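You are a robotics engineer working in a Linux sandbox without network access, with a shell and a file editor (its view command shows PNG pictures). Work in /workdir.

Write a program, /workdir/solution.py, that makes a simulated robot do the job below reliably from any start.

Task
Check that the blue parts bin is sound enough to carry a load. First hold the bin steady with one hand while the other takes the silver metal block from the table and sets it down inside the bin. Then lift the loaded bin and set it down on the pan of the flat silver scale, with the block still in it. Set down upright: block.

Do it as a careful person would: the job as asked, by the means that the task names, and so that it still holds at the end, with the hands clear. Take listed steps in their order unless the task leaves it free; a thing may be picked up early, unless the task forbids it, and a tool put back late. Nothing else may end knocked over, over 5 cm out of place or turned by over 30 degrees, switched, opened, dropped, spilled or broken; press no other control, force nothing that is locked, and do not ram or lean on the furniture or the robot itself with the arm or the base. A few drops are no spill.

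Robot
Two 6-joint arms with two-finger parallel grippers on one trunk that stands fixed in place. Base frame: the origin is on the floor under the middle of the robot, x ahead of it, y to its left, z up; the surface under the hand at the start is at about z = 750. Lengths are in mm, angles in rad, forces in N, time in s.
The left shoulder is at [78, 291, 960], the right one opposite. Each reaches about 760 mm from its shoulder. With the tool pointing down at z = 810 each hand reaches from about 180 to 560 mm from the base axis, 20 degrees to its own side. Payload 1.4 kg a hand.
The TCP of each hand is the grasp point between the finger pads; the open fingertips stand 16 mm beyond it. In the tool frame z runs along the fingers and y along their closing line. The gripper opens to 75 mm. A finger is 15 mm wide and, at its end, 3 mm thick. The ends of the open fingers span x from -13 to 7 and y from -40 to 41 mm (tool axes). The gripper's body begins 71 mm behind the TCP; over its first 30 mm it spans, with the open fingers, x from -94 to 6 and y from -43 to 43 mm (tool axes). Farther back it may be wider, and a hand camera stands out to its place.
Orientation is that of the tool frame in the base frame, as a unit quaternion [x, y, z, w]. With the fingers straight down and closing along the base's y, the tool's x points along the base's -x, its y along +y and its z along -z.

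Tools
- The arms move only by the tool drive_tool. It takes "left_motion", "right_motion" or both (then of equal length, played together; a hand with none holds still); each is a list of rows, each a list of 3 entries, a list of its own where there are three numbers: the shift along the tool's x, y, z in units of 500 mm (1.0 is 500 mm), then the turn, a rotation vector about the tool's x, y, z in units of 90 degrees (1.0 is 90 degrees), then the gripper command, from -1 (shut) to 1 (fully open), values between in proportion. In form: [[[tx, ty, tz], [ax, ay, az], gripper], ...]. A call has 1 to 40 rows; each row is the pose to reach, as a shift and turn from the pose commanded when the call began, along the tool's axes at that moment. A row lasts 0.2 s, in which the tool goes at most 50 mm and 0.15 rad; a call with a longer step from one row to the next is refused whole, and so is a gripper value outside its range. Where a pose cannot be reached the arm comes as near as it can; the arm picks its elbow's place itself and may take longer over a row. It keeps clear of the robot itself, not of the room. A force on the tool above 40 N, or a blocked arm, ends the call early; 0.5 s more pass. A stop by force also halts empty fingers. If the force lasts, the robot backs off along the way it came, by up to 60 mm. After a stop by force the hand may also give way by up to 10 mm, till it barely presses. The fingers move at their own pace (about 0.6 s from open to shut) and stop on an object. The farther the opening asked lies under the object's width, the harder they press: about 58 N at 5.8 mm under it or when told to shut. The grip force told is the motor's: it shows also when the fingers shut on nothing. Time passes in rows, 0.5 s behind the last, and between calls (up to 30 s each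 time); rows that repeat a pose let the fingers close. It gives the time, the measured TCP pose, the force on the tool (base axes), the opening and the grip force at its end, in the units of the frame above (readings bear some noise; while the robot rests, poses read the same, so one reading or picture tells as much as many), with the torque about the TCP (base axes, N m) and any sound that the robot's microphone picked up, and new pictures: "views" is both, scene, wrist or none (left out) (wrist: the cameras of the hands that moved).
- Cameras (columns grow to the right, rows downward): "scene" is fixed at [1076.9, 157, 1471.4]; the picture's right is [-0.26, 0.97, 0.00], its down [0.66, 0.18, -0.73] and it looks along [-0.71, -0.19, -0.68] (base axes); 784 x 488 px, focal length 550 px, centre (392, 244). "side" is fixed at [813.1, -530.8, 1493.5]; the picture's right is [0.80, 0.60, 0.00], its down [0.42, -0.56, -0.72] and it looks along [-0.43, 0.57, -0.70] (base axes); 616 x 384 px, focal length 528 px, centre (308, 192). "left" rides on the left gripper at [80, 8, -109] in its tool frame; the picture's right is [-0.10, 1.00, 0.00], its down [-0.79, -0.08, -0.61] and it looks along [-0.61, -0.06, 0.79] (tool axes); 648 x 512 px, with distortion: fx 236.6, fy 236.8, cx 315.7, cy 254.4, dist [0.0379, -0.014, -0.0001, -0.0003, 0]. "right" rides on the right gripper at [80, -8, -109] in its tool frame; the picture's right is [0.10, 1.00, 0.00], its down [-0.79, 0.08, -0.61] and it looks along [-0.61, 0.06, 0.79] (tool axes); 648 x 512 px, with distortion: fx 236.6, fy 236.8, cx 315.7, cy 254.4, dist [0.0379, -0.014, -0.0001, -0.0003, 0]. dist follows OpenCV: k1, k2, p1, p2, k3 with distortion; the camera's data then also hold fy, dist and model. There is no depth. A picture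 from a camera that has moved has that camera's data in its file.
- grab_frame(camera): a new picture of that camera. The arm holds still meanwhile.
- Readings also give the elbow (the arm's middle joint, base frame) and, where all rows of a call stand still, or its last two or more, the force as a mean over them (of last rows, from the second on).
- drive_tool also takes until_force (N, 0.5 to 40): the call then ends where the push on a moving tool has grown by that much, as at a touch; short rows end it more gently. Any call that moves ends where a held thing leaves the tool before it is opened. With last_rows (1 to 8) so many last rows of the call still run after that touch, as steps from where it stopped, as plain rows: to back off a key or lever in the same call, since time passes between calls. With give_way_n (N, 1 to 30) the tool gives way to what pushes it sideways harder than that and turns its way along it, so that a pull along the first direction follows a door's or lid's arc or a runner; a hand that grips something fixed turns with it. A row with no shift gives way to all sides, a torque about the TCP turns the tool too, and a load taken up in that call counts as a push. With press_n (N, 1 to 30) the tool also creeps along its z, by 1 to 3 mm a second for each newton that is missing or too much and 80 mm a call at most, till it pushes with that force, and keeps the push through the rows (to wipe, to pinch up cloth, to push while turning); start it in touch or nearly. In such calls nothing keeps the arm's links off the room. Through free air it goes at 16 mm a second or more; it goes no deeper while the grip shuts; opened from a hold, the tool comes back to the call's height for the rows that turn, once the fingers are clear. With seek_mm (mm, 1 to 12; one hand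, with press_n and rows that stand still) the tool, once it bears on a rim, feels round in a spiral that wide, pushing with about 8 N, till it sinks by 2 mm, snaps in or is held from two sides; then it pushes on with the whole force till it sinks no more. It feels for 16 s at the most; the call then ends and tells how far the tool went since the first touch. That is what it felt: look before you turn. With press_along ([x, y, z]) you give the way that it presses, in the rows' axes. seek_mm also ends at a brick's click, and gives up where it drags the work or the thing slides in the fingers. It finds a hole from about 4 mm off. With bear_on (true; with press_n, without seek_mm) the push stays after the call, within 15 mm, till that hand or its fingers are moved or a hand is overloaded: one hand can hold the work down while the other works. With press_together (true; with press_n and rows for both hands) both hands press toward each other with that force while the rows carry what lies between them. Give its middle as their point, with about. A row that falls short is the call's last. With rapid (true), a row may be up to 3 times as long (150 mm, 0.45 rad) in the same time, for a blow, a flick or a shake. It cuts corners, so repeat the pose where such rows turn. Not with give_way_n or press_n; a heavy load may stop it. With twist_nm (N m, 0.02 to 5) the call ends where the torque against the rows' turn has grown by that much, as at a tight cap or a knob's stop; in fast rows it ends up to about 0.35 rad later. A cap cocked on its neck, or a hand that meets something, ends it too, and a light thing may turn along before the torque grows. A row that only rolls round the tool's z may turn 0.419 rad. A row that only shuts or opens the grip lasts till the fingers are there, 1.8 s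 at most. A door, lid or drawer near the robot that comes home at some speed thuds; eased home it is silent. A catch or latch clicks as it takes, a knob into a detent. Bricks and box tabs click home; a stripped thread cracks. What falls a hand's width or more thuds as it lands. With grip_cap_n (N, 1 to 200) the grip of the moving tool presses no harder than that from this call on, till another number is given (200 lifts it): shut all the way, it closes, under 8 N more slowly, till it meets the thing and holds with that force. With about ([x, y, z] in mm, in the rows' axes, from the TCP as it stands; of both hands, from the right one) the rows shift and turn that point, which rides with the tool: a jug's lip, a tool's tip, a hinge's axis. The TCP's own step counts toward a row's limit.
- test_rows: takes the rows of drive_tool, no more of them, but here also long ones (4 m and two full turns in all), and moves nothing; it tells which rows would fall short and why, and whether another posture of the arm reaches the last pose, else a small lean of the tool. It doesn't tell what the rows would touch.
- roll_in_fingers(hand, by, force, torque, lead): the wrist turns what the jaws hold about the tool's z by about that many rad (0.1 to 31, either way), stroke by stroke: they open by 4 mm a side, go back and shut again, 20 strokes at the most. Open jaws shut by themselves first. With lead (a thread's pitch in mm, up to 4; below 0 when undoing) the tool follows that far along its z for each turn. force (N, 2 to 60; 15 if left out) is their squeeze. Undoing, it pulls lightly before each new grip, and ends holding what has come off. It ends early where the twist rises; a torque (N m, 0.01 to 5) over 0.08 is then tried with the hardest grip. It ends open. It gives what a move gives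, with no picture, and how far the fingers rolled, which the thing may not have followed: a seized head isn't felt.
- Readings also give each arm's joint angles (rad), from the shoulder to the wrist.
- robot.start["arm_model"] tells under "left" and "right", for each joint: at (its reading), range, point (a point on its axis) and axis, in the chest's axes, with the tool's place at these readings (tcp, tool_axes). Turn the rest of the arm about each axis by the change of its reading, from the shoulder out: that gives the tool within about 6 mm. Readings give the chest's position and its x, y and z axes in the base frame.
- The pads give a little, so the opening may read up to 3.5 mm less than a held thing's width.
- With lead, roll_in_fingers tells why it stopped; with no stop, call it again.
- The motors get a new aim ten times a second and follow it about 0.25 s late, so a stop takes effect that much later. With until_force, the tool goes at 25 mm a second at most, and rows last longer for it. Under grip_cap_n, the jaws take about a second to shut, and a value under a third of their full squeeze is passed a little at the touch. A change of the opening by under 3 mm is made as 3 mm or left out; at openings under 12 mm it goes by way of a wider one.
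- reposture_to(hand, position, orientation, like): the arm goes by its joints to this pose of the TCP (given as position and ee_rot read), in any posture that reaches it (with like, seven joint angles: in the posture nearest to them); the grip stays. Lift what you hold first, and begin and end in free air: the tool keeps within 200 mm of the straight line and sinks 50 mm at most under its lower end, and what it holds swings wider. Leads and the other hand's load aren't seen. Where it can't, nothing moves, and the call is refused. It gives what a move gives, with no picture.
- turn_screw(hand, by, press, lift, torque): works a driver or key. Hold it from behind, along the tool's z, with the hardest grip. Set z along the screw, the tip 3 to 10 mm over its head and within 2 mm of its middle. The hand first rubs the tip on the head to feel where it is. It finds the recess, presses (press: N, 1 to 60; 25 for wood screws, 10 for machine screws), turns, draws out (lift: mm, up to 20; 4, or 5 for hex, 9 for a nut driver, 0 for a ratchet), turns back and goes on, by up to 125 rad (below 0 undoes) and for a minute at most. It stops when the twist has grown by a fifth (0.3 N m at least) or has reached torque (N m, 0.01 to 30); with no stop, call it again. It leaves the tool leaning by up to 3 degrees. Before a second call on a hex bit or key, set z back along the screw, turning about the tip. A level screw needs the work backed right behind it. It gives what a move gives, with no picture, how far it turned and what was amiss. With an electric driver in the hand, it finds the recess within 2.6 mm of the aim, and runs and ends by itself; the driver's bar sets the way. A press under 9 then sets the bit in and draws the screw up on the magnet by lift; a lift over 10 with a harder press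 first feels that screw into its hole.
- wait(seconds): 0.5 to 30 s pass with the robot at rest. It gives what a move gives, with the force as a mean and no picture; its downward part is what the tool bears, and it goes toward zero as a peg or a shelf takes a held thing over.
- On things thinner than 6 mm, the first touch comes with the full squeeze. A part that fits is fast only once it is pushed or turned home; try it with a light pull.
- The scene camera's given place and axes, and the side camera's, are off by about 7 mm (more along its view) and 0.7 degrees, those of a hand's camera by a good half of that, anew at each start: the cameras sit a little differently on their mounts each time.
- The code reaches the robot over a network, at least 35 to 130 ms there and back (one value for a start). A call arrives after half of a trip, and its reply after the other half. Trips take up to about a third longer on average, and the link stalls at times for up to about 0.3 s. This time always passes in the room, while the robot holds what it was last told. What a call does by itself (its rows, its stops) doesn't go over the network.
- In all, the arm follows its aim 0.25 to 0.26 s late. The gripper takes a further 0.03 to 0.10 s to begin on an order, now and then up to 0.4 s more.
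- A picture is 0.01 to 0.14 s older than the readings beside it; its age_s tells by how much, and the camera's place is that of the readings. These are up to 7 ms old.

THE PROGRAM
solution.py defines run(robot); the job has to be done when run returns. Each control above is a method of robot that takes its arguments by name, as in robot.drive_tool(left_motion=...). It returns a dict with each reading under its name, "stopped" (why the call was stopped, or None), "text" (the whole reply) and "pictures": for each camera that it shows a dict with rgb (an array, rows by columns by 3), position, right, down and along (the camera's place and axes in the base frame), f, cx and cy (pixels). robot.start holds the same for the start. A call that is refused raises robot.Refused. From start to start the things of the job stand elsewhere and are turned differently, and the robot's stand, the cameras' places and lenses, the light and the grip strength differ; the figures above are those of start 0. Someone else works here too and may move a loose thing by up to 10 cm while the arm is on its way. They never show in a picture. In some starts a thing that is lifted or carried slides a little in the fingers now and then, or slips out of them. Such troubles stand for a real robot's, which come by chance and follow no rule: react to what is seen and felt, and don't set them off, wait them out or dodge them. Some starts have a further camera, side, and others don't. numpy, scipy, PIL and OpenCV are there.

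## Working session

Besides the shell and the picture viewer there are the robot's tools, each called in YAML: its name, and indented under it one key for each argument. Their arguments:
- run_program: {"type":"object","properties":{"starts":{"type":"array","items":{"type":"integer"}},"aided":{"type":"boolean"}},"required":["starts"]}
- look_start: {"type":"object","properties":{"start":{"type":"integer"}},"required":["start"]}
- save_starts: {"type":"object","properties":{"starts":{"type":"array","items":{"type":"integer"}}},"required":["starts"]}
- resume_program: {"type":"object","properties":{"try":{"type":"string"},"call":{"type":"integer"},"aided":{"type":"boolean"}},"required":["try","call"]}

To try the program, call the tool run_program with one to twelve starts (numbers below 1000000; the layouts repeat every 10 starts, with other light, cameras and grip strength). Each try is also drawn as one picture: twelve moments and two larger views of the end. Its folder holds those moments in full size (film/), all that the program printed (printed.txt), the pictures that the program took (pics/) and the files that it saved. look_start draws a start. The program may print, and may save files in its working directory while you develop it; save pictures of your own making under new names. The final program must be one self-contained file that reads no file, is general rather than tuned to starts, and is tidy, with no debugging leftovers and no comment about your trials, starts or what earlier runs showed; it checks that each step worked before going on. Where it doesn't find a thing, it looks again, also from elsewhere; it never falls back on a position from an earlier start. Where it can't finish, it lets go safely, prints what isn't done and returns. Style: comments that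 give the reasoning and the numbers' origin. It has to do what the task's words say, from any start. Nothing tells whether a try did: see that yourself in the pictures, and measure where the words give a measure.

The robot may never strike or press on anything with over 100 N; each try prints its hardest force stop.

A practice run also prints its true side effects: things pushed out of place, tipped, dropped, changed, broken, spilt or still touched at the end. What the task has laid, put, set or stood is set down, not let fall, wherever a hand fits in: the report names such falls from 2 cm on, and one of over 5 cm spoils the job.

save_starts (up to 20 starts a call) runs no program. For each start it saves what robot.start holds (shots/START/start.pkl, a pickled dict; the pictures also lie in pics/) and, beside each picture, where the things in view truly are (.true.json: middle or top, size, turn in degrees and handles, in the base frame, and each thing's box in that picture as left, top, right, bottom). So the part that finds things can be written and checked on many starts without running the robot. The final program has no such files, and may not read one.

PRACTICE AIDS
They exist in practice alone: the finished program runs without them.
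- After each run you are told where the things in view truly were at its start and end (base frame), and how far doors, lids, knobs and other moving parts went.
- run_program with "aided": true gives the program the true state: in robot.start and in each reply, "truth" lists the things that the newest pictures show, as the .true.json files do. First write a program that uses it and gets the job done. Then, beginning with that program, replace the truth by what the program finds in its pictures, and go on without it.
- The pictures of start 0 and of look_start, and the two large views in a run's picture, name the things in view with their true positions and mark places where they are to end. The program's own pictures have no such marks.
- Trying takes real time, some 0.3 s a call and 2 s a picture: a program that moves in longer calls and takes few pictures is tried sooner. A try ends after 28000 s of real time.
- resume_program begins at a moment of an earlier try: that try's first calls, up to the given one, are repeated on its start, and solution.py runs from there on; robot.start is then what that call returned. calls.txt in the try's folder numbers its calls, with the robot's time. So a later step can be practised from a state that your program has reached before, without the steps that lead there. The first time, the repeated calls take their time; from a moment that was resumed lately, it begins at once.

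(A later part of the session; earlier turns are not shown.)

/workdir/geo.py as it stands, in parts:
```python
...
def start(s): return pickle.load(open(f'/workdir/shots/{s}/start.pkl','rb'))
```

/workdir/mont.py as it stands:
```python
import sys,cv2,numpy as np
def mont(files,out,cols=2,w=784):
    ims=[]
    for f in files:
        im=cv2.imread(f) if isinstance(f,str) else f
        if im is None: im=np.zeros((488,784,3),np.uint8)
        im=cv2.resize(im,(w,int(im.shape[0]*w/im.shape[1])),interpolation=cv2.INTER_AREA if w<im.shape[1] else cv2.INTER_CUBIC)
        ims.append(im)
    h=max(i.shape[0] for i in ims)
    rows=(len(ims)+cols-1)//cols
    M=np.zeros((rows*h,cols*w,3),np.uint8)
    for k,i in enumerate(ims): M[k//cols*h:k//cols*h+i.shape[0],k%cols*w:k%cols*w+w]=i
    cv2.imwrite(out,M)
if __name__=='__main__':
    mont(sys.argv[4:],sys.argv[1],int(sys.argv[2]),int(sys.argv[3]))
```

View /workdir/v/a.png

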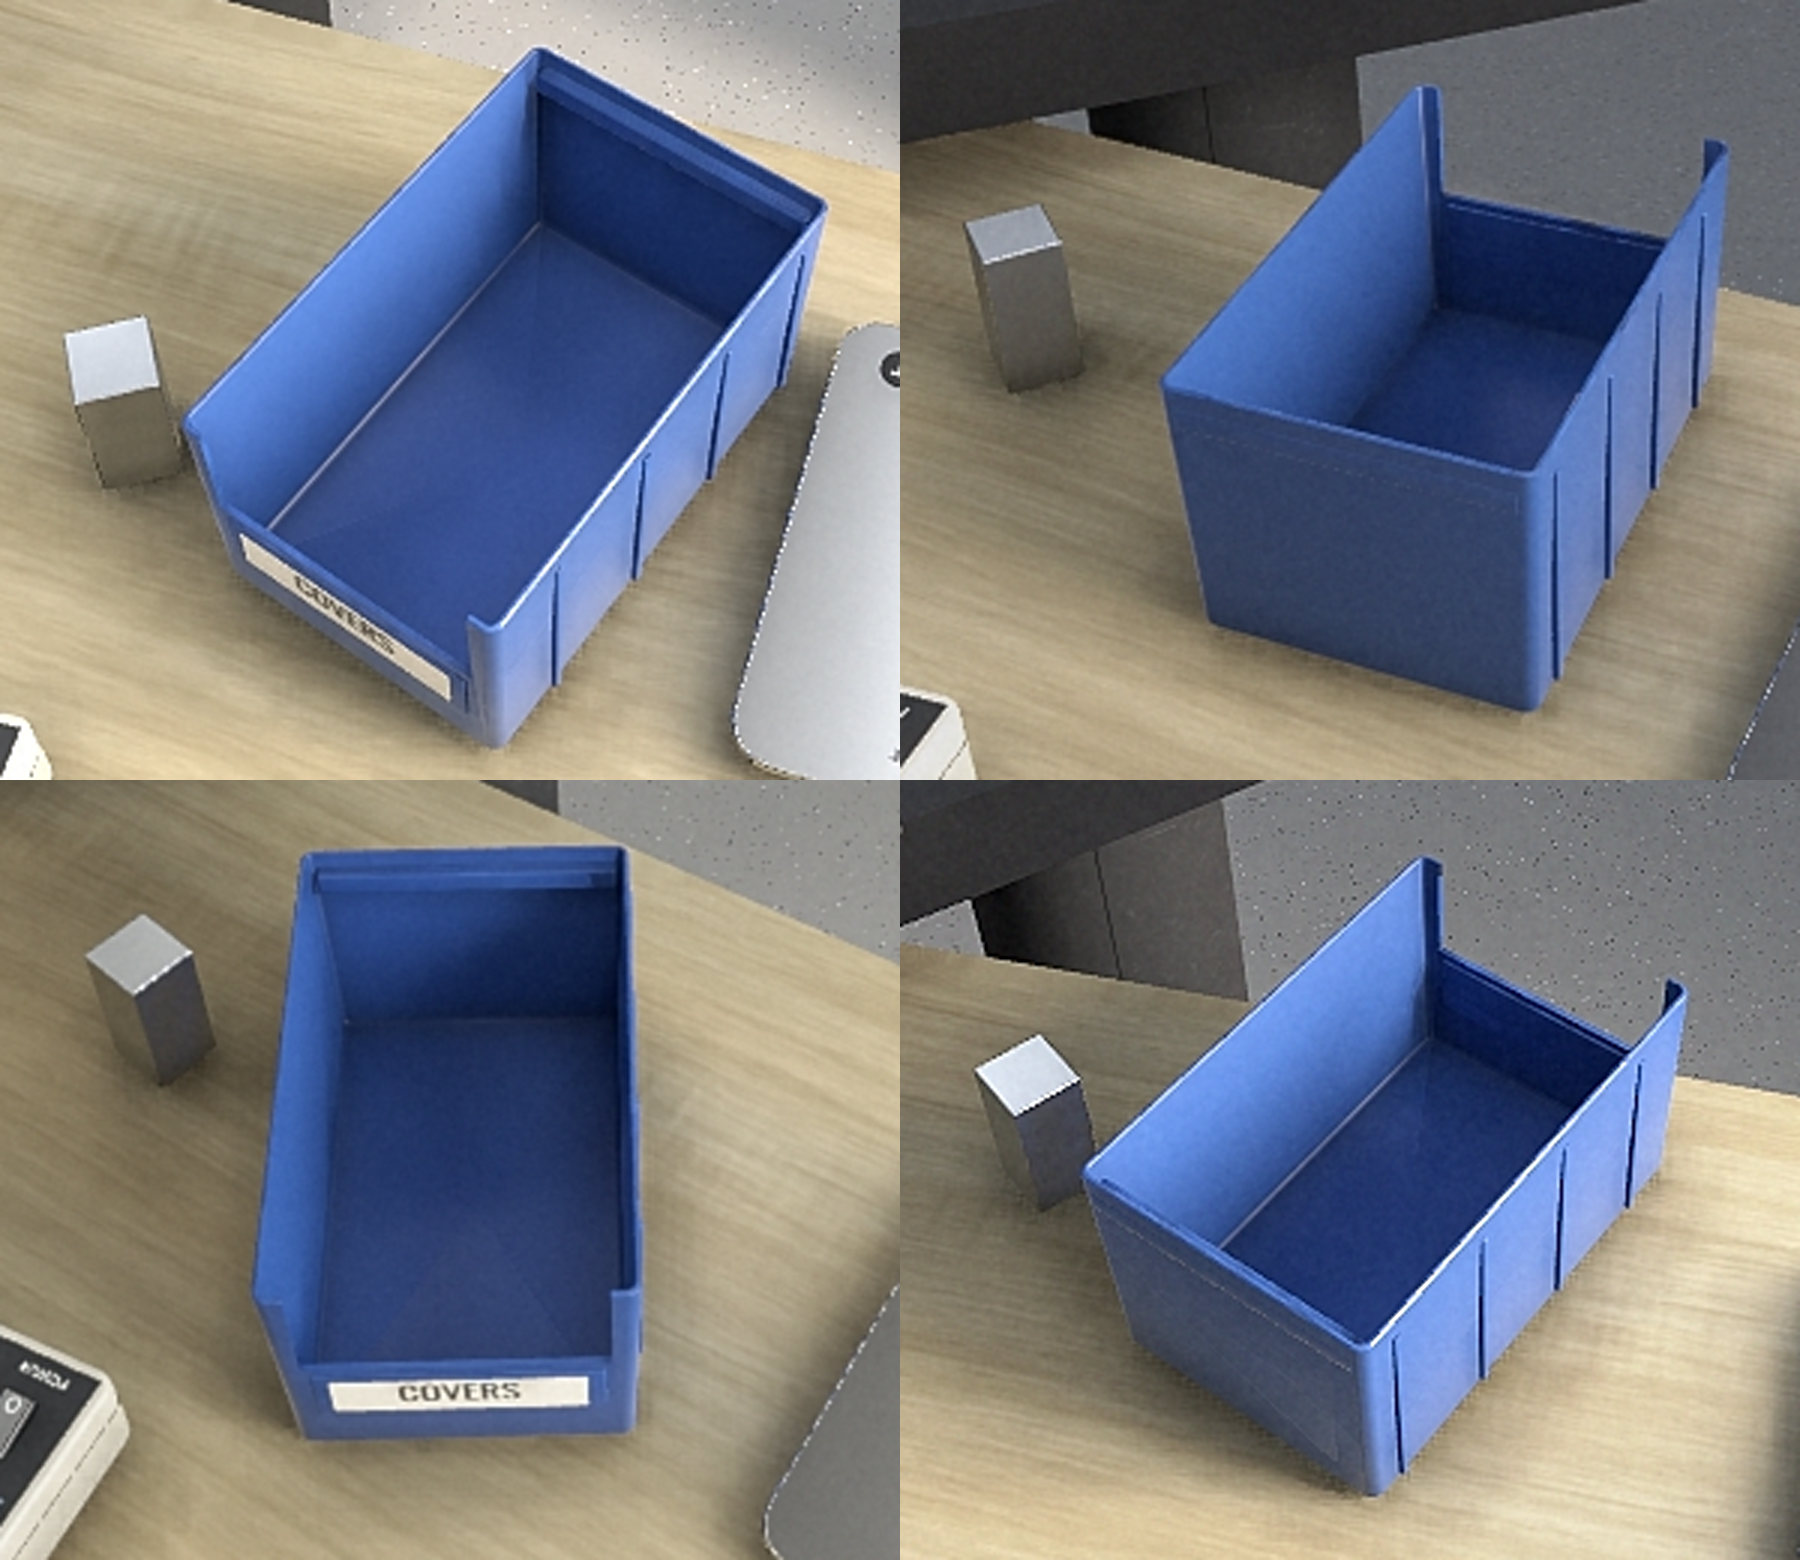

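```bash
cd /workdir; cat > lib0.py <<'E'
import numpy as np, cv2, pickle
from scipy.spatial.transform import Rotation as Rot
np.set_printoptions(precision=2,suppress=True,linewidth=200)
def Rz(a): return np.array([[np.cos(a),-np.sin(a),0],[np.sin(a),np.cos(a),0],[0,0,1]])
def Ry(a): return np.array([[np.cos(a),0,np.sin(a)],[0,1,0],[-np.sin(a),0,np.cos(a)]])
DOWN=np.diag([-1.,1,-1])
def tool(head,tilt=0): return Rz(head)@Ry(-tilt)@DOWN
class B:
    def __init__(s,robot):
        s.r=robot; s.last=robot.start; s.g={'left':1,'right':1}; s.log=[robot.start]
        s.cmd={h:s.pose(h) for h in s.g}
    def pose(s,h): return np.array(s.last[h+'_position']),Rot.from_quat(s.last[h+'_ee_rot']).as_matrix()
    def go(s,h,p=None,R=None,g=None,v=30,w=0.12,hold=0,fromcmd=True,verbose=False,**kw):
        p0,R0=s.cmd[h] if fromcmd else s.pose(h)
        p=p0 if p is None else np.array(p,float); R=R0 if R is None else R
        if g is not None: s.g[h]=g/37.5-1
        d=R0.T@(p-p0); a=Rot.from_matrix(R0.T@R).as_rotvec()
        n=int(max(1,np.ceil(np.linalg.norm(d)/v),np.ceil(np.linalg.norm(a)/w)))
        rows=[[(d*k/n/500).tolist(),(a*k/n/(np.pi/2)).tolist(),s.g[h]] for k in list(range(1,n+1))+[n]*hold]
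        s.last=s.r.drive_tool(**{h+'_motion':rows},**kw); s.log.append(s.last)
        s.cmd[h]=(p,R)
        pm,Rm=s.pose(h)
        print(h,'t',s.last['time_s'],'cmd',p,'err',pm-p,'rot',np.degrees(Rot.from_matrix(Rm@R.T).as_rotvec()),'F',s.last[h+'_contact_force'],'T',s.last[h+'_wrist_torque'],'open',s.last[h+'_opening'],s.last[h+'_gripper_force'],'q',s.last[h+'_joint angles'],s.last['stopped'])
        if verbose or s.last['stopped']: print(s.last['text'])
        return s.last
    def save(s): pickle.dump(s.log,open('log.pkl','wb'))
E
cat lib0.py > solution.py; cat >> solution.py <<'E'
def run(robot):
    b=B(robot)
    T={t['name']:t for t in robot.start['truth']}
    bl=T['short test block']; c=np.array(bl['centre']); y=np.radians((bl['yaw']+45)%90-45)
    R=tool(y)
    b.go('left',[300,330,1000],tool(0),verbose=True)
    b.go('right',c+[0,0,200],R,views='both',verbose=True)
    b.go('right',c+[0,0,130],R,views='wrist')
    b.go('right',c+[0,0,80],R,views='wrist')
    b.go('right',c+[0,0,20],R,views='both',v=15)
    b.go('right',g=0,hold=3,views='both',verbose=True)
    b.go('right',c+[0,0,180],R,views='both',v=15,hold=3)
    r=robot.wait(seconds=1); print(r['text'])
    b.go('right',c+[0,0,40],R,v=15,hold=3)
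    b.go('right',c+[0,0,0],R,v=5,until_force=6,verbose=True,views='both')
    b.go('right',g=75,hold=3,fromcmd=False)
    b.go('right',c+[0,0,200],R,v=15,views='both')
    d=[[[-0.1*k,0,0],[0,0,0],1] for k in range(1,8)]
    print(robot.test_rows(right_motion=d))
    d=[[[0,0.1*k,0],[0,0,0],1] for k in range(1,12)]
    print(robot.test_rows(right_motion=d))
    b.save()
E
```

```text
(no output)
```

run_program:
  starts: [0]
  aided: true

```text
start 0: the program ran to its end; ended at 25 s after 14 calls; force stops 0; side effects: none; picture: runs/002_start0/film.png
truly, at the start (base frame, mm): blue parts bin middle [491.0, -40.0, 812.0], turned -103.0 degrees; short test block middle [273.0, -114.0, 787.0], turned 56.0 degrees; cover bin top [491.0, -40.0, 754.0], turned -103.0 degrees; parts scale pan top [677.0, 143.0, 768.0], turned -135.0 degrees; usb stick middle [316.0, -340.0, 754.0], turned -65.0 degrees; down button middle [538.0, -293.0, 798.0], slid to -0.0 (shut 0.0, open 3.0); probe button middle [517.0, -319.0, 798.0], slid to -0.0 (shut 0.0, open 3.0); speed dial middle [488.0, -350.0, 804.0], turned to 70.0 degrees (shut 0.0, open 70.0); parts scale tare button middle [565.0, 178.0, 769.0], slid to -0.0 (shut 0.0, open 2.0); power switch middle [573.0, -264.0, 798.0], turned to 20.0 degrees (shut 0.0, open 20.0); up button middle [560.0, -311.0, 798.0], slid to -0.0 (shut 0.0, open 3.0); cycle button middle [539.0, -337.0, 798.0], slid to -0.0 (shut 0.0, open 3.0); jog box middle [558.0, -330.0, 773.0], turned -129.0 degrees; emergency stop middle [534.0, -387.0, 815.0], slid to 0.0 (shut 0.0, open 7.0); parts scale middle [665.0, 156.0, 759.0], turned -135.0 degrees
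truly, at the end (base frame, mm): blue parts bin middle [491.0, -40.0, 812.0], turned -103.0 degrees; short test block middle [272.0, -114.0, 787.0], turned 58.0 degrees; cover bin top [491.0, -40.0, 754.0], turned -103.0 degrees; parts scale pan top [677.0, 143.0, 768.0], turned -135.0 degrees; usb stick middle [316.0, -340.0, 754.0], turned -65.0 degrees; speed dial middle [488.0, -350.0, 804.0], turned to 70.0 degrees (shut 0.0, open 70.0); probe button middle [517.0, -319.0, 798.0], slid to -0.0 (shut 0.0, open 3.0); down button middle [538.0, -293.0, 798.0], slid to -0.0 (shut 0.0, open 3.0); power switch middle [573.0, -264.0, 798.0], turned to 20.0 degrees (shut 0.0, open 20.0); parts scale tare button middle [565.0, 178.0, 769.0], slid to -0.0 (shut 0.0, open 2.0); cycle button middle [539.0, -337.0, 798.0], slid to -0.0 (shut 0.0, open 3.0); up button middle [560.0, -311.0, 798.0], slid to -0.0 (shut 0.0, open 3.0); jog box middle [558.0, -330.0, 773.0], turned -129.0 degrees; emergency stop middle [534.0, -387.0, 815.0], slid to 0.0 (shut 0.0, open 7.0)
truly, parts that move: down button slides from 0 (shut) to 3 (open) mm: -0 at the start, -0 to -0 on the way, -0 at the end; probe button slides from 0 (shut) to 3 (open) mm: -0 at the start, -0 to -0 on the way, -0 at the end; speed dial turns from 0 (shut) to 70 (open) degrees: 70 at the start, 70 to 70 on the way, 70 at the end; parts scale tare button slides from 0 (shut) to 2 (open) mm: -0 at the start, -0 to -0 on the way, -0 at the end; power switch turns from 0 (shut) to 20 (open) degrees: 20 at the start, 20 to 20 on the way, 20 at the end; up button slides from 0 (shut) to 3 (open) mm: -0 at the start, -0 to -0 on the way, -0 at the end; cycle button slides from 0 (shut) to 3 (open) mm: -0 at the start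, -0 to -0 on the way, -0 at the end; emergency stop slides from 0 (shut) to 7 (open) mm: 0 at the start, 0 to 0 on the way, 0 at the end
3, 4, 5, 6, 7, 8, 9, 10, 11 (row 3: joint 4 at its end (1 is at the shoulder); short by 16.0 mm and 0.0 rad; no clear posture reaches the last pose from here)', 'truth': [{'name': 'blue parts bin', 'centre': [491.0, -40.0, 812.0], 'size': [150.0, 235.0, 125.0], 'yaw': -103.0, 'tilt': 0, 'foot_top_z': [750.0, 875.0], 'handles': [[380.0, -14.0, 815.0]]}, {'name': 'short test block', 'centre': [272.0, -114.0, 787.0], 'size': [36.0, 36.0, 75.0], 'yaw': 58.0, 'tilt': 0, 'foot_top_z': [750.0, 825.0]}, {'name': 'cover bin', 'top': [491.0, -40.0, 754.0], 'size': [136.0, 221.0], 'yaw': -103.0}, {'name': 'parts scale pan', 'top': [677.0, 143.0, 768.0], 'size': [146.0, 140.0], 'yaw': -135.0}, {'name': 'usb stick', 'centre': [316.0, -340.0, 754.0], 'size': [18.0, 8.0, 56.0], 'yaw': -65.0, 'tilt': 90, 'foot_top_z': [750.0, 758.0]}, {'name': 'speed dial', 'centre': [488.0, -350.0, 804.0], 'handles': [[488.0, -350.0, 810.0]], 'moves': 'turns', 'axis': [0.0, 0.0, -1.0], 'pivot': [488.0, -350.0, 796.0], 'now': 70.0, 'shut_open': [0.0, 70.0]}, {'name': 'probe button', 'centre': [517.0, -319.0, 798.0], 'handles': [[517.0, -319.0, 803.0]], 'moves': 'slides', 'axis': [0.0, 0.0, -1.0], 'now': -0.0, 'shut_open': [0.0, 3.0]}, {'name': 'down button', 'centre': [538.0, -293.0, 798.0], 'handles': [[538.0, -293.0, 803.0]], 'moves': 'slides', 'axis': [0.0, 0.0, -1.0], 'now': -0.0, 'shut_open': [0.0, 3.0]}, {'name': 'power switch', 'centre': [573.0, -264.0, 798.0], 'handles': [[574.0, -265.0, 802.0]], 'moves': 'turns', 'axis': [0.63, 0.78, 0.0], 'pivot': [573.0, -264.0, 796.0], 'now': 20.0, 'shut_open': [0.0, 20.0]}, {'name': 'parts scale tare button', 'centre': [565.0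, 178.0, 769.0], 'handles': [[565.0, 178.0, 771.0]], 'moves': 'slides', 'axis': [0.0, 0.0, -1.0], 'now': -0.0, 'shut_open': [0.0, 2.0]}, {'name': 'cycle button', 'centre': [539.0, -337.0, 798.0], 'handles': [[539.0, -337.0, 803.0]], 'moves': 'slides', 'axis': [0.0, 0.0, -1.0], 'now': -0.0, 'shut_open': [0.0, 3.0]}, {'name': 'up button', 'centre': [560.0, -311.0, 798.0], 'handles': [[560.0, -311.0, 803.0]], 'moves': 'slides', 'axis': [0.0, 0.0, -1.0], 'now': -0.0, 'shut_open': [0.0, 3.0]}, {'name': 'jog box', 'centre': [558.0, -330.0, 773.0], 'size': [180.0, 136.0, 46.0], 'yaw': -129.0, 'tilt': 0, 'foot_top_z': [750.0, 796.0]}, {'name': 'emergency stop', 'centre': [534.0, -387.0, 815.0], 'handles': [[534.0, -387.0, 822.0]], 'moves': 'slides', 'axis': [0.0, 0.0, -1.0], 'now': 0.0, 'shut_open': [0.0, 7.0]}], 'pictures': {}}
```

```bash
cd /workdir; ls runs/002_start0 runs/002_start0/pics; sed "s/'truth'.*//" runs/002_start0/printed.txt | grep -v '^truth' | cut -c1-900; cat runs/002_start0/calls.txt | cut -c1-150
```

```text
runs/002_start0:
calls.txt
film
film.png
log.pkl
pics
printed.txt
solution.py

runs/002_start0/pics:
000_left.json
000_left.png
000_right.json
000_right.png
000_scene.json
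000_scene.png
000_side.json
000_side.png
002_right.json
002_right.png
002_scene.json
002_scene.png
003_right.json
003_right.png
004_right.json
004_right.png
005_right.json
005_right.png
005_scene.json
005_scene.png
006_right.json
006_right.png
006_scene.json
006_scene.png
007_right.json
007_right.png
007_scene.json
007_scene.png
010_right.json
010_right.png
010_scene.json
010_scene.png
012_right.json
012_right.png
012_scene.json
012_scene.png
left t 2.0 cmd [ 300.  330. 1000.] err [-1.4  0.1 -3. ] rot [0.23 0.69 0.23] F [-3.4, -2.1, -3.6] T [0.05, -0.03, 0.07] open 75.0 0.0 q [-0.103, 0.058, 0.0, 1.7, 1.396, 1.576, -0.099] None
time_s: 2.0
left_position: [298.6, 330.1, 997.0]
left_ee_rot: [-0.002, 1.0, 0.002, -0.006]
left_contact_force: [-3.4, -2.1, -3.6]
left_wrist_torque: [0.05, -0.03, 0.07]
left_opening: 75.0
left_gripper_force: 0.0
left_joint angles: [-0.103, 0.058, 0.0, 1.7, 1.396, 1.576, -0.099]
left_elbow: [94.8, 304.0, 1223.9]
right_position: [308.8, -123.8, 969.8]
right_ee_rot: [-0.002, 1.0, 0.004, 0.0]
right_contact_force: [-0.9, -0.4, 0.8]
right_wrist_torque: [0.01, 0.04, -0.02]
right_opening: 75.0
right_gripper_force: 0.0
right_joint angles: [0.538, 0.262, 0.0, 1.569, 1.307, 1.564, 0.534]
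right_elbow: [136.1, -255.1, 1215.2]
left joints allow a turn about the tool's z of: [2.094, -2.269]
chest position: [0.0, 0.1, 960.1]
chest axes: [[1.0, 0.0, 0.0], [0.0, 1.0, 0.0], [0.0, 0.0, 1.0]]
right t 3.7 cmd [ 273. -114.  987.] err [ 2.1  2.3 -1. ] rot [ 0.04 -0.25  0.17] F [3.2, 1.4, 0.4] T [0.05, -0.02, 0.06] open 75.0 0.1 q [0.578, 0.101, 0.0, 1.695, 1.34, 1.573, 1.169] None
time_s: 3.7
left_position: [298.7, 330.0, 997.2]
left_ee_rot: [-0.002, 1.0, 0.002, -0.006]
left_contact_force: [-1.1, -0.2, -2.7]
left_wrist_torque: [0.08, -0.01, 0.03]
left_opening: 75.0
left_gripper_force: 0.1
left_joint angles: [-0.103, 0.058, 0.0, 1.7, 1.396, 1.576, -0.099]
left_elbow: [94.8, 304.0, 1223.9]
right_position: [275.1, -111.7, 986.0]
right_ee_rot: [0.291, 0.957, 0.001, 0.002]
right_contact_force: [3.2, 1.4, 0.4]
right_wrist_torque: [0.05, -0.02, 0.06]
right_opening: 75.0
right_gripper_force: 0.1
right_joint angles: [0.578, 0.101, 0.0, 1.695, 1.34, 1.573, 1.169]
right_elbow: [99.1, -275.0, 1223.0]
right joints allow a turn about the tool's z of: [0.873, -3.491]
chest position: [0.0, 0.1, 960.1]
chest axes: [[1.0, 0.0, 0.0], [0.0, 1.0, 0.0], [0.0, 0.0, 1.0]]
right t 4.9 cmd [ 273. -114.  917.] err [-0.9  0.2  3.1] rot [ 0.3  -0.57  0.03] F [0.6, 0.6, 1.9] T [-0.01, 0.04, -0.02] open 75.0 0.1 q [0.576, 0.11, 0.0, 1.948, 1.072, 1.571, 1.169] None
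right t 6.0 cmd [ 273. -114.  867.] err [-1.2  0.8  2.5] rot [ 0.45 -0.5   0.03] F [0.9, -0.7, 1.1] T [-0.04, 0.07, -0.03] open 75.0 0.1 q [0.578, 0.178, 0.0, 2.084, 0.869, 1.571, 1.171] None
right t 7.4 cmd [ 273. -114.  807.] err [0.8 1.4 3. ] rot [ 0.23 -0.43 -0.08] F [-0.7, 0.7, 0.9] T [-0.03, 0.02, -0.04] open 75.0 0.1 q [0.576, 0.316, 0.0, 2.185, 0.632, 1.571, 1.171] None
right t 9.1 cmd [ 273. -114.  807.] err [0.9 0.3 2.7] rot [ 0.15 -0.29 -0.08] F [0.4, 0.5, 3.3] T [-0.16, 0.02, 0.0] open 35.7 58.1 q [0.572, 0.318, 0.0, 2.185, 0.635, 1.571, 1.169] None
time_s: 9.1
left_position: [298.9, 330.1, 997.4]
left_ee_rot: [-0.002, 1.0, 0.002, -0.005]
left_contact_force: [-1.5, -0.8, -1.6]
left_mean force: [-1.04, -0.42, -1.91]
left_wrist_torque: [0.07, -0.06, 0.0]
left_opening: 75.0
left_gripper_force: 0.1
left_joint angles: [-0.103, 0.058, 0.0, 1.698, 1.396, 1.576, -0.099]
left_elbow: [94.8, 304.0, 1223.9]
right_position: [273.9, -113.7, 809.7]
right_ee_rot: [0.293, 0.956, 0.002, 0.002]
right_contact_force: [0.4, 0.5, 3.3]
right_mean force: [0.25, 0.98, 2.12]
right_wrist_torque: [-0.16, 0.02, 0.0]
right_opening: 35.7
right_gripper_force: 58.1
right_joint angles: [0.572, 0.318, 0.0, 2.185, 0.635, 1.571, 1.169]
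right_elbow: [146.1, -244.1, 1210.9]
right joints allow a turn about the tool's z of: [0.873, -3.491]
chest position: [0.0, 0.1, 960.1]
chest axes: [[1.0, 0.0, 0.0], [0.0, 1.0, 0.0], [0.0, 0.0, 1.0]]
right t 12.6 cmd [ 273. -114.  967.] err [-2.  -0.5 -9. ] rot [-0.86  1.1   0.03] F [0.6, -1.2, -4.9] T [0.05, 0.05, 0.02] open 35.7 58.1 q [0.578, 0.113, 0.0, 1.794, 1.258, 1.571, 1.171] None
time_s: 14.2
left_position: [298.7, 330.1, 998.0]
left_ee_rot: [-0.002, 1.0, 0.002, -0.005]
left_contact_force: [-0.6, 0.7, -1.7]
left_mean force: [-0.75, -0.26, -1.71]
left_wrist_torque: [0.1, -0.04, 0.07]
left_opening: 75.0
left_gripper_force: 0.1
left_joint angles: [-0.103, 0.058, 0.0, 1.698, 1.396, 1.576, -0.099]
left_elbow: [94.8, 304.0, 1223.9]
right_position: [271.1, -114.5, 958.1]
right_ee_rot: [0.292, 0.956, -0.01, -0.007]
right_contact_force: [1.2, -0.7, -4.8]
right_mean force: [0.34, -0.31, -4.17]
right_wrist_torque: [0.07, 0.0, 0.01]
right_opening: 35.7
right_gripper_force: 58.2
right_joint angles: [0.578, 0.113, 0.0, 1.794, 1.258, 1.571, 1.171]
right_elbow: [102.0, -273.0, 1222.0]
chest position: [0.0, 0.1, 960.1]
chest axes: [[1.0, 0.0, 0.0], [0.0, 1.0, 0.0], [0.0, 0.0, 1.0]]
right t 17.4 cmd [ 273. -114.  827.] err [-1.  -0.8  0. ] rot [-0.11  0.03 -0.19] F [0.9, 0.2, -1.5] T [0.02, 0.09, -0.04] open 35.7 57.6 q [0.574, 0.272, 0.0, 2.161, 0.71, 1.573, 1.171] None
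right t 19.2 cmd [ 273. -114.  787.] err [-0.8 -0.4 22.9] rot [-0.11  0.03 -0.19] F [1.3, 0.1, 0.1] T [-0.02, 0.0, -0.02] open 35.7 58.1 q [0.576, 0.316, 0.0, 2.187, 0.641, 1.573, 1.171] stopped in row 6 (right hand): the force on the tool changed by as much as was asked; the commanded pose now lies on the row's line, as far along as the tool got
time_s: 19.2
left_position: [299.0, 330.2, 998.1]
left_ee_rot: [-0.002, 1.0, 0.003, -0.005]
left_contact_force: [-0.3, 0.9, 0.1]
left_wrist_torque: [0.02, -0.02, 0.01]
left_opening: 75.0
left_gripper_force: 0.0
left_joint angles: [-0.103, 0.058, 0.0, 1.696, 1.396, 1.578, -0.099]
left_elbow: [94.8, 304.0, 1223.9]
right_position: [272.2, -114.4, 809.9]
right_ee_rot: [0.294, 0.956, -0.001, 0.0]
right_contact_force: [1.3, 0.1, 0.1]
right_wrist_torque: [-0.02, 0.0, -0.02]
right_opening: 35.7
right_gripper_force: 58.1
right_joint angles: [0.576, 0.316, 0.0, 2.187, 0.641, 1.573, 1.171]
right_elbow: [146.0, -244.1, 1210.9]
right joints allow a turn about the tool's z of: [0.873, -3.491]
chest position: [0.0, 0.1, 960.1]
chest axes: [[1.0, 0.0, 0.0], [0.0, 1.0, 0.0], [0.0, 0.0, 1.0]]
stopped in row 6 (right hand): the force on the tool changed by as much as was asked; the commanded pose now lies on the row's line, as far along as the tool got
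right t 21.3 cmd [ 272.2 -114.4  809.9] err [-0.1  0.   0. ] rot [0. 0. 0.] F [-0.4, -1.8, 0.8] T [0.04, 0.02, 0.0] open 74.7 0.0 q [0.576, 0.316, 0.0, 2.185, 0.642, 1.573, 1.171] None
right t 24.3 cmd [ 273. -114.  987.] err [ 1.4  0.3 -4.4] rot [-0.45  0.5  -0.08] F [-1.2, -0.8, -2.5] T [0.02, -0.04, -0.03] open 74.7 0.2 q [0.574, 0.112, 0.0, 1.698, 1.346, 1.573, 1.168] None
{'stopped': None, 'text': 'right hand would fall short: row 5, 6, 7 (row 5: joint 4 at its end (1 is at the shoulder); short by 46.0 mm and 0.0 rad; no clear posture reaches the last pose from here; it does with the tool turned by [0.105, -0.506, 0.0] rad about the base axes)', 'right hand would fall short': 'row 5, 6, 7 (row 5: joint 4 at its end (1 is at the shoulder); short by 46.0 mm and 0.0 rad; no clear posture reaches the last pose from here; it does with the tool turned by [0.105, -0.506, 0.0] rad about the base axes)', 
{'stopped': None, 'text': 'right hand would fall short: row 3, 4, 5, 6, 7, 8, 9, 10, 11 (row 3: joint 4 at its end (1 is at the shoulder); short by 16.0 mm and 0.0 rad; no clear posture reaches the last pose from here)', 'right hand would fall short': 'row 3, 4, 5, 6, 7, 8, 9, 10, 11 (row 3: joint 4 at its end (1 is at the shoulder); short by 16.0 mm and 0.0 rad; no clear posture reaches the last pose from here)', 
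1 2.0 s drive_tool
2 3.7 s drive_tool
3 4.9 s drive_tool
4 6.0 s drive_tool
5 7.4 s drive_tool
6 9.1 s drive_tool
7 12.6 s drive_tool
8 14.2 s wait
9 17.4 s drive_tool
10 19.2 s drive_tool
11 21.3 s drive_tool
12 24.3 s drive_tool
13 24.5 s test_rows
14 24.6 s test_rows
```

View /workdir/runs/002_start0/film.png

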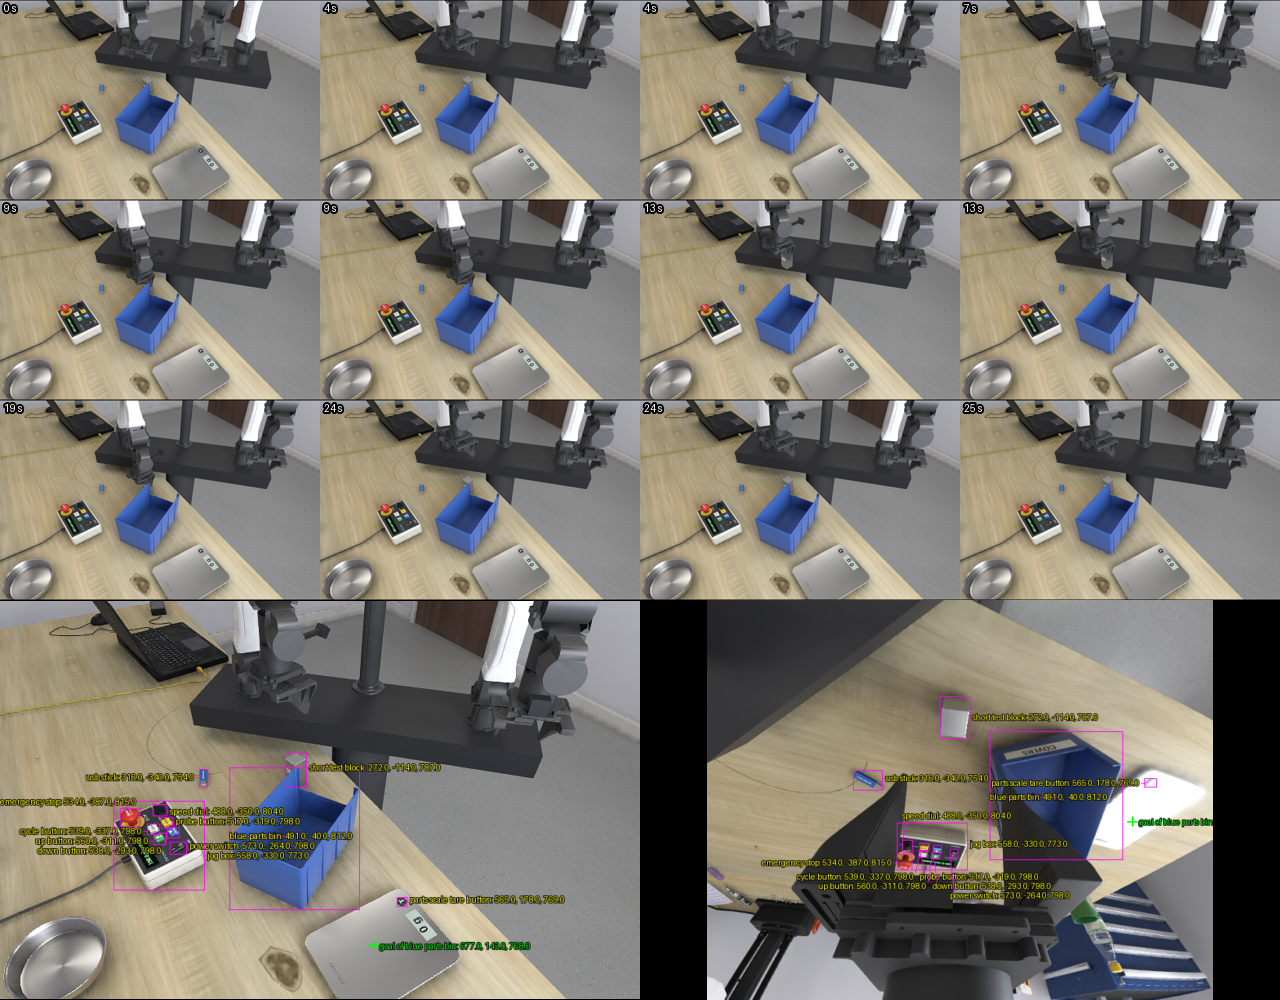

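```bash
cd /workdir; python3 mont.py v/a.png 3 648 runs/002_start0/pics/{002,003,004,005,006,007}_right.png; ls runs/002_start0/film; python3 - <<'E'
import cv2,sys
sys.path.insert(0,'/workdir')
from mont import mont
def crop(s,c,b,k=4):
    return cv2.imread(f'/workdir/shots/{s}/pics/000_{c}.png')[b[1]:b[3],b[0]:b[2]]
mont([crop(8,'side',(180,0,400,220)),crop(9,'side',(120,30,370,280)),crop(3,'scene',(130,0,420,290)),crop(12,'scene',(480,0,760,280))],'/workdir/v/b.png',2,800)
E
```

```text
00_0s.png
01_4s.png
02_4s.png
03_7s.png
04_9s.png
05_9s.png
06_13s.png
07_13s.png
08_19s.png
09_24s.png
10_24s.png
11_25s.png
```

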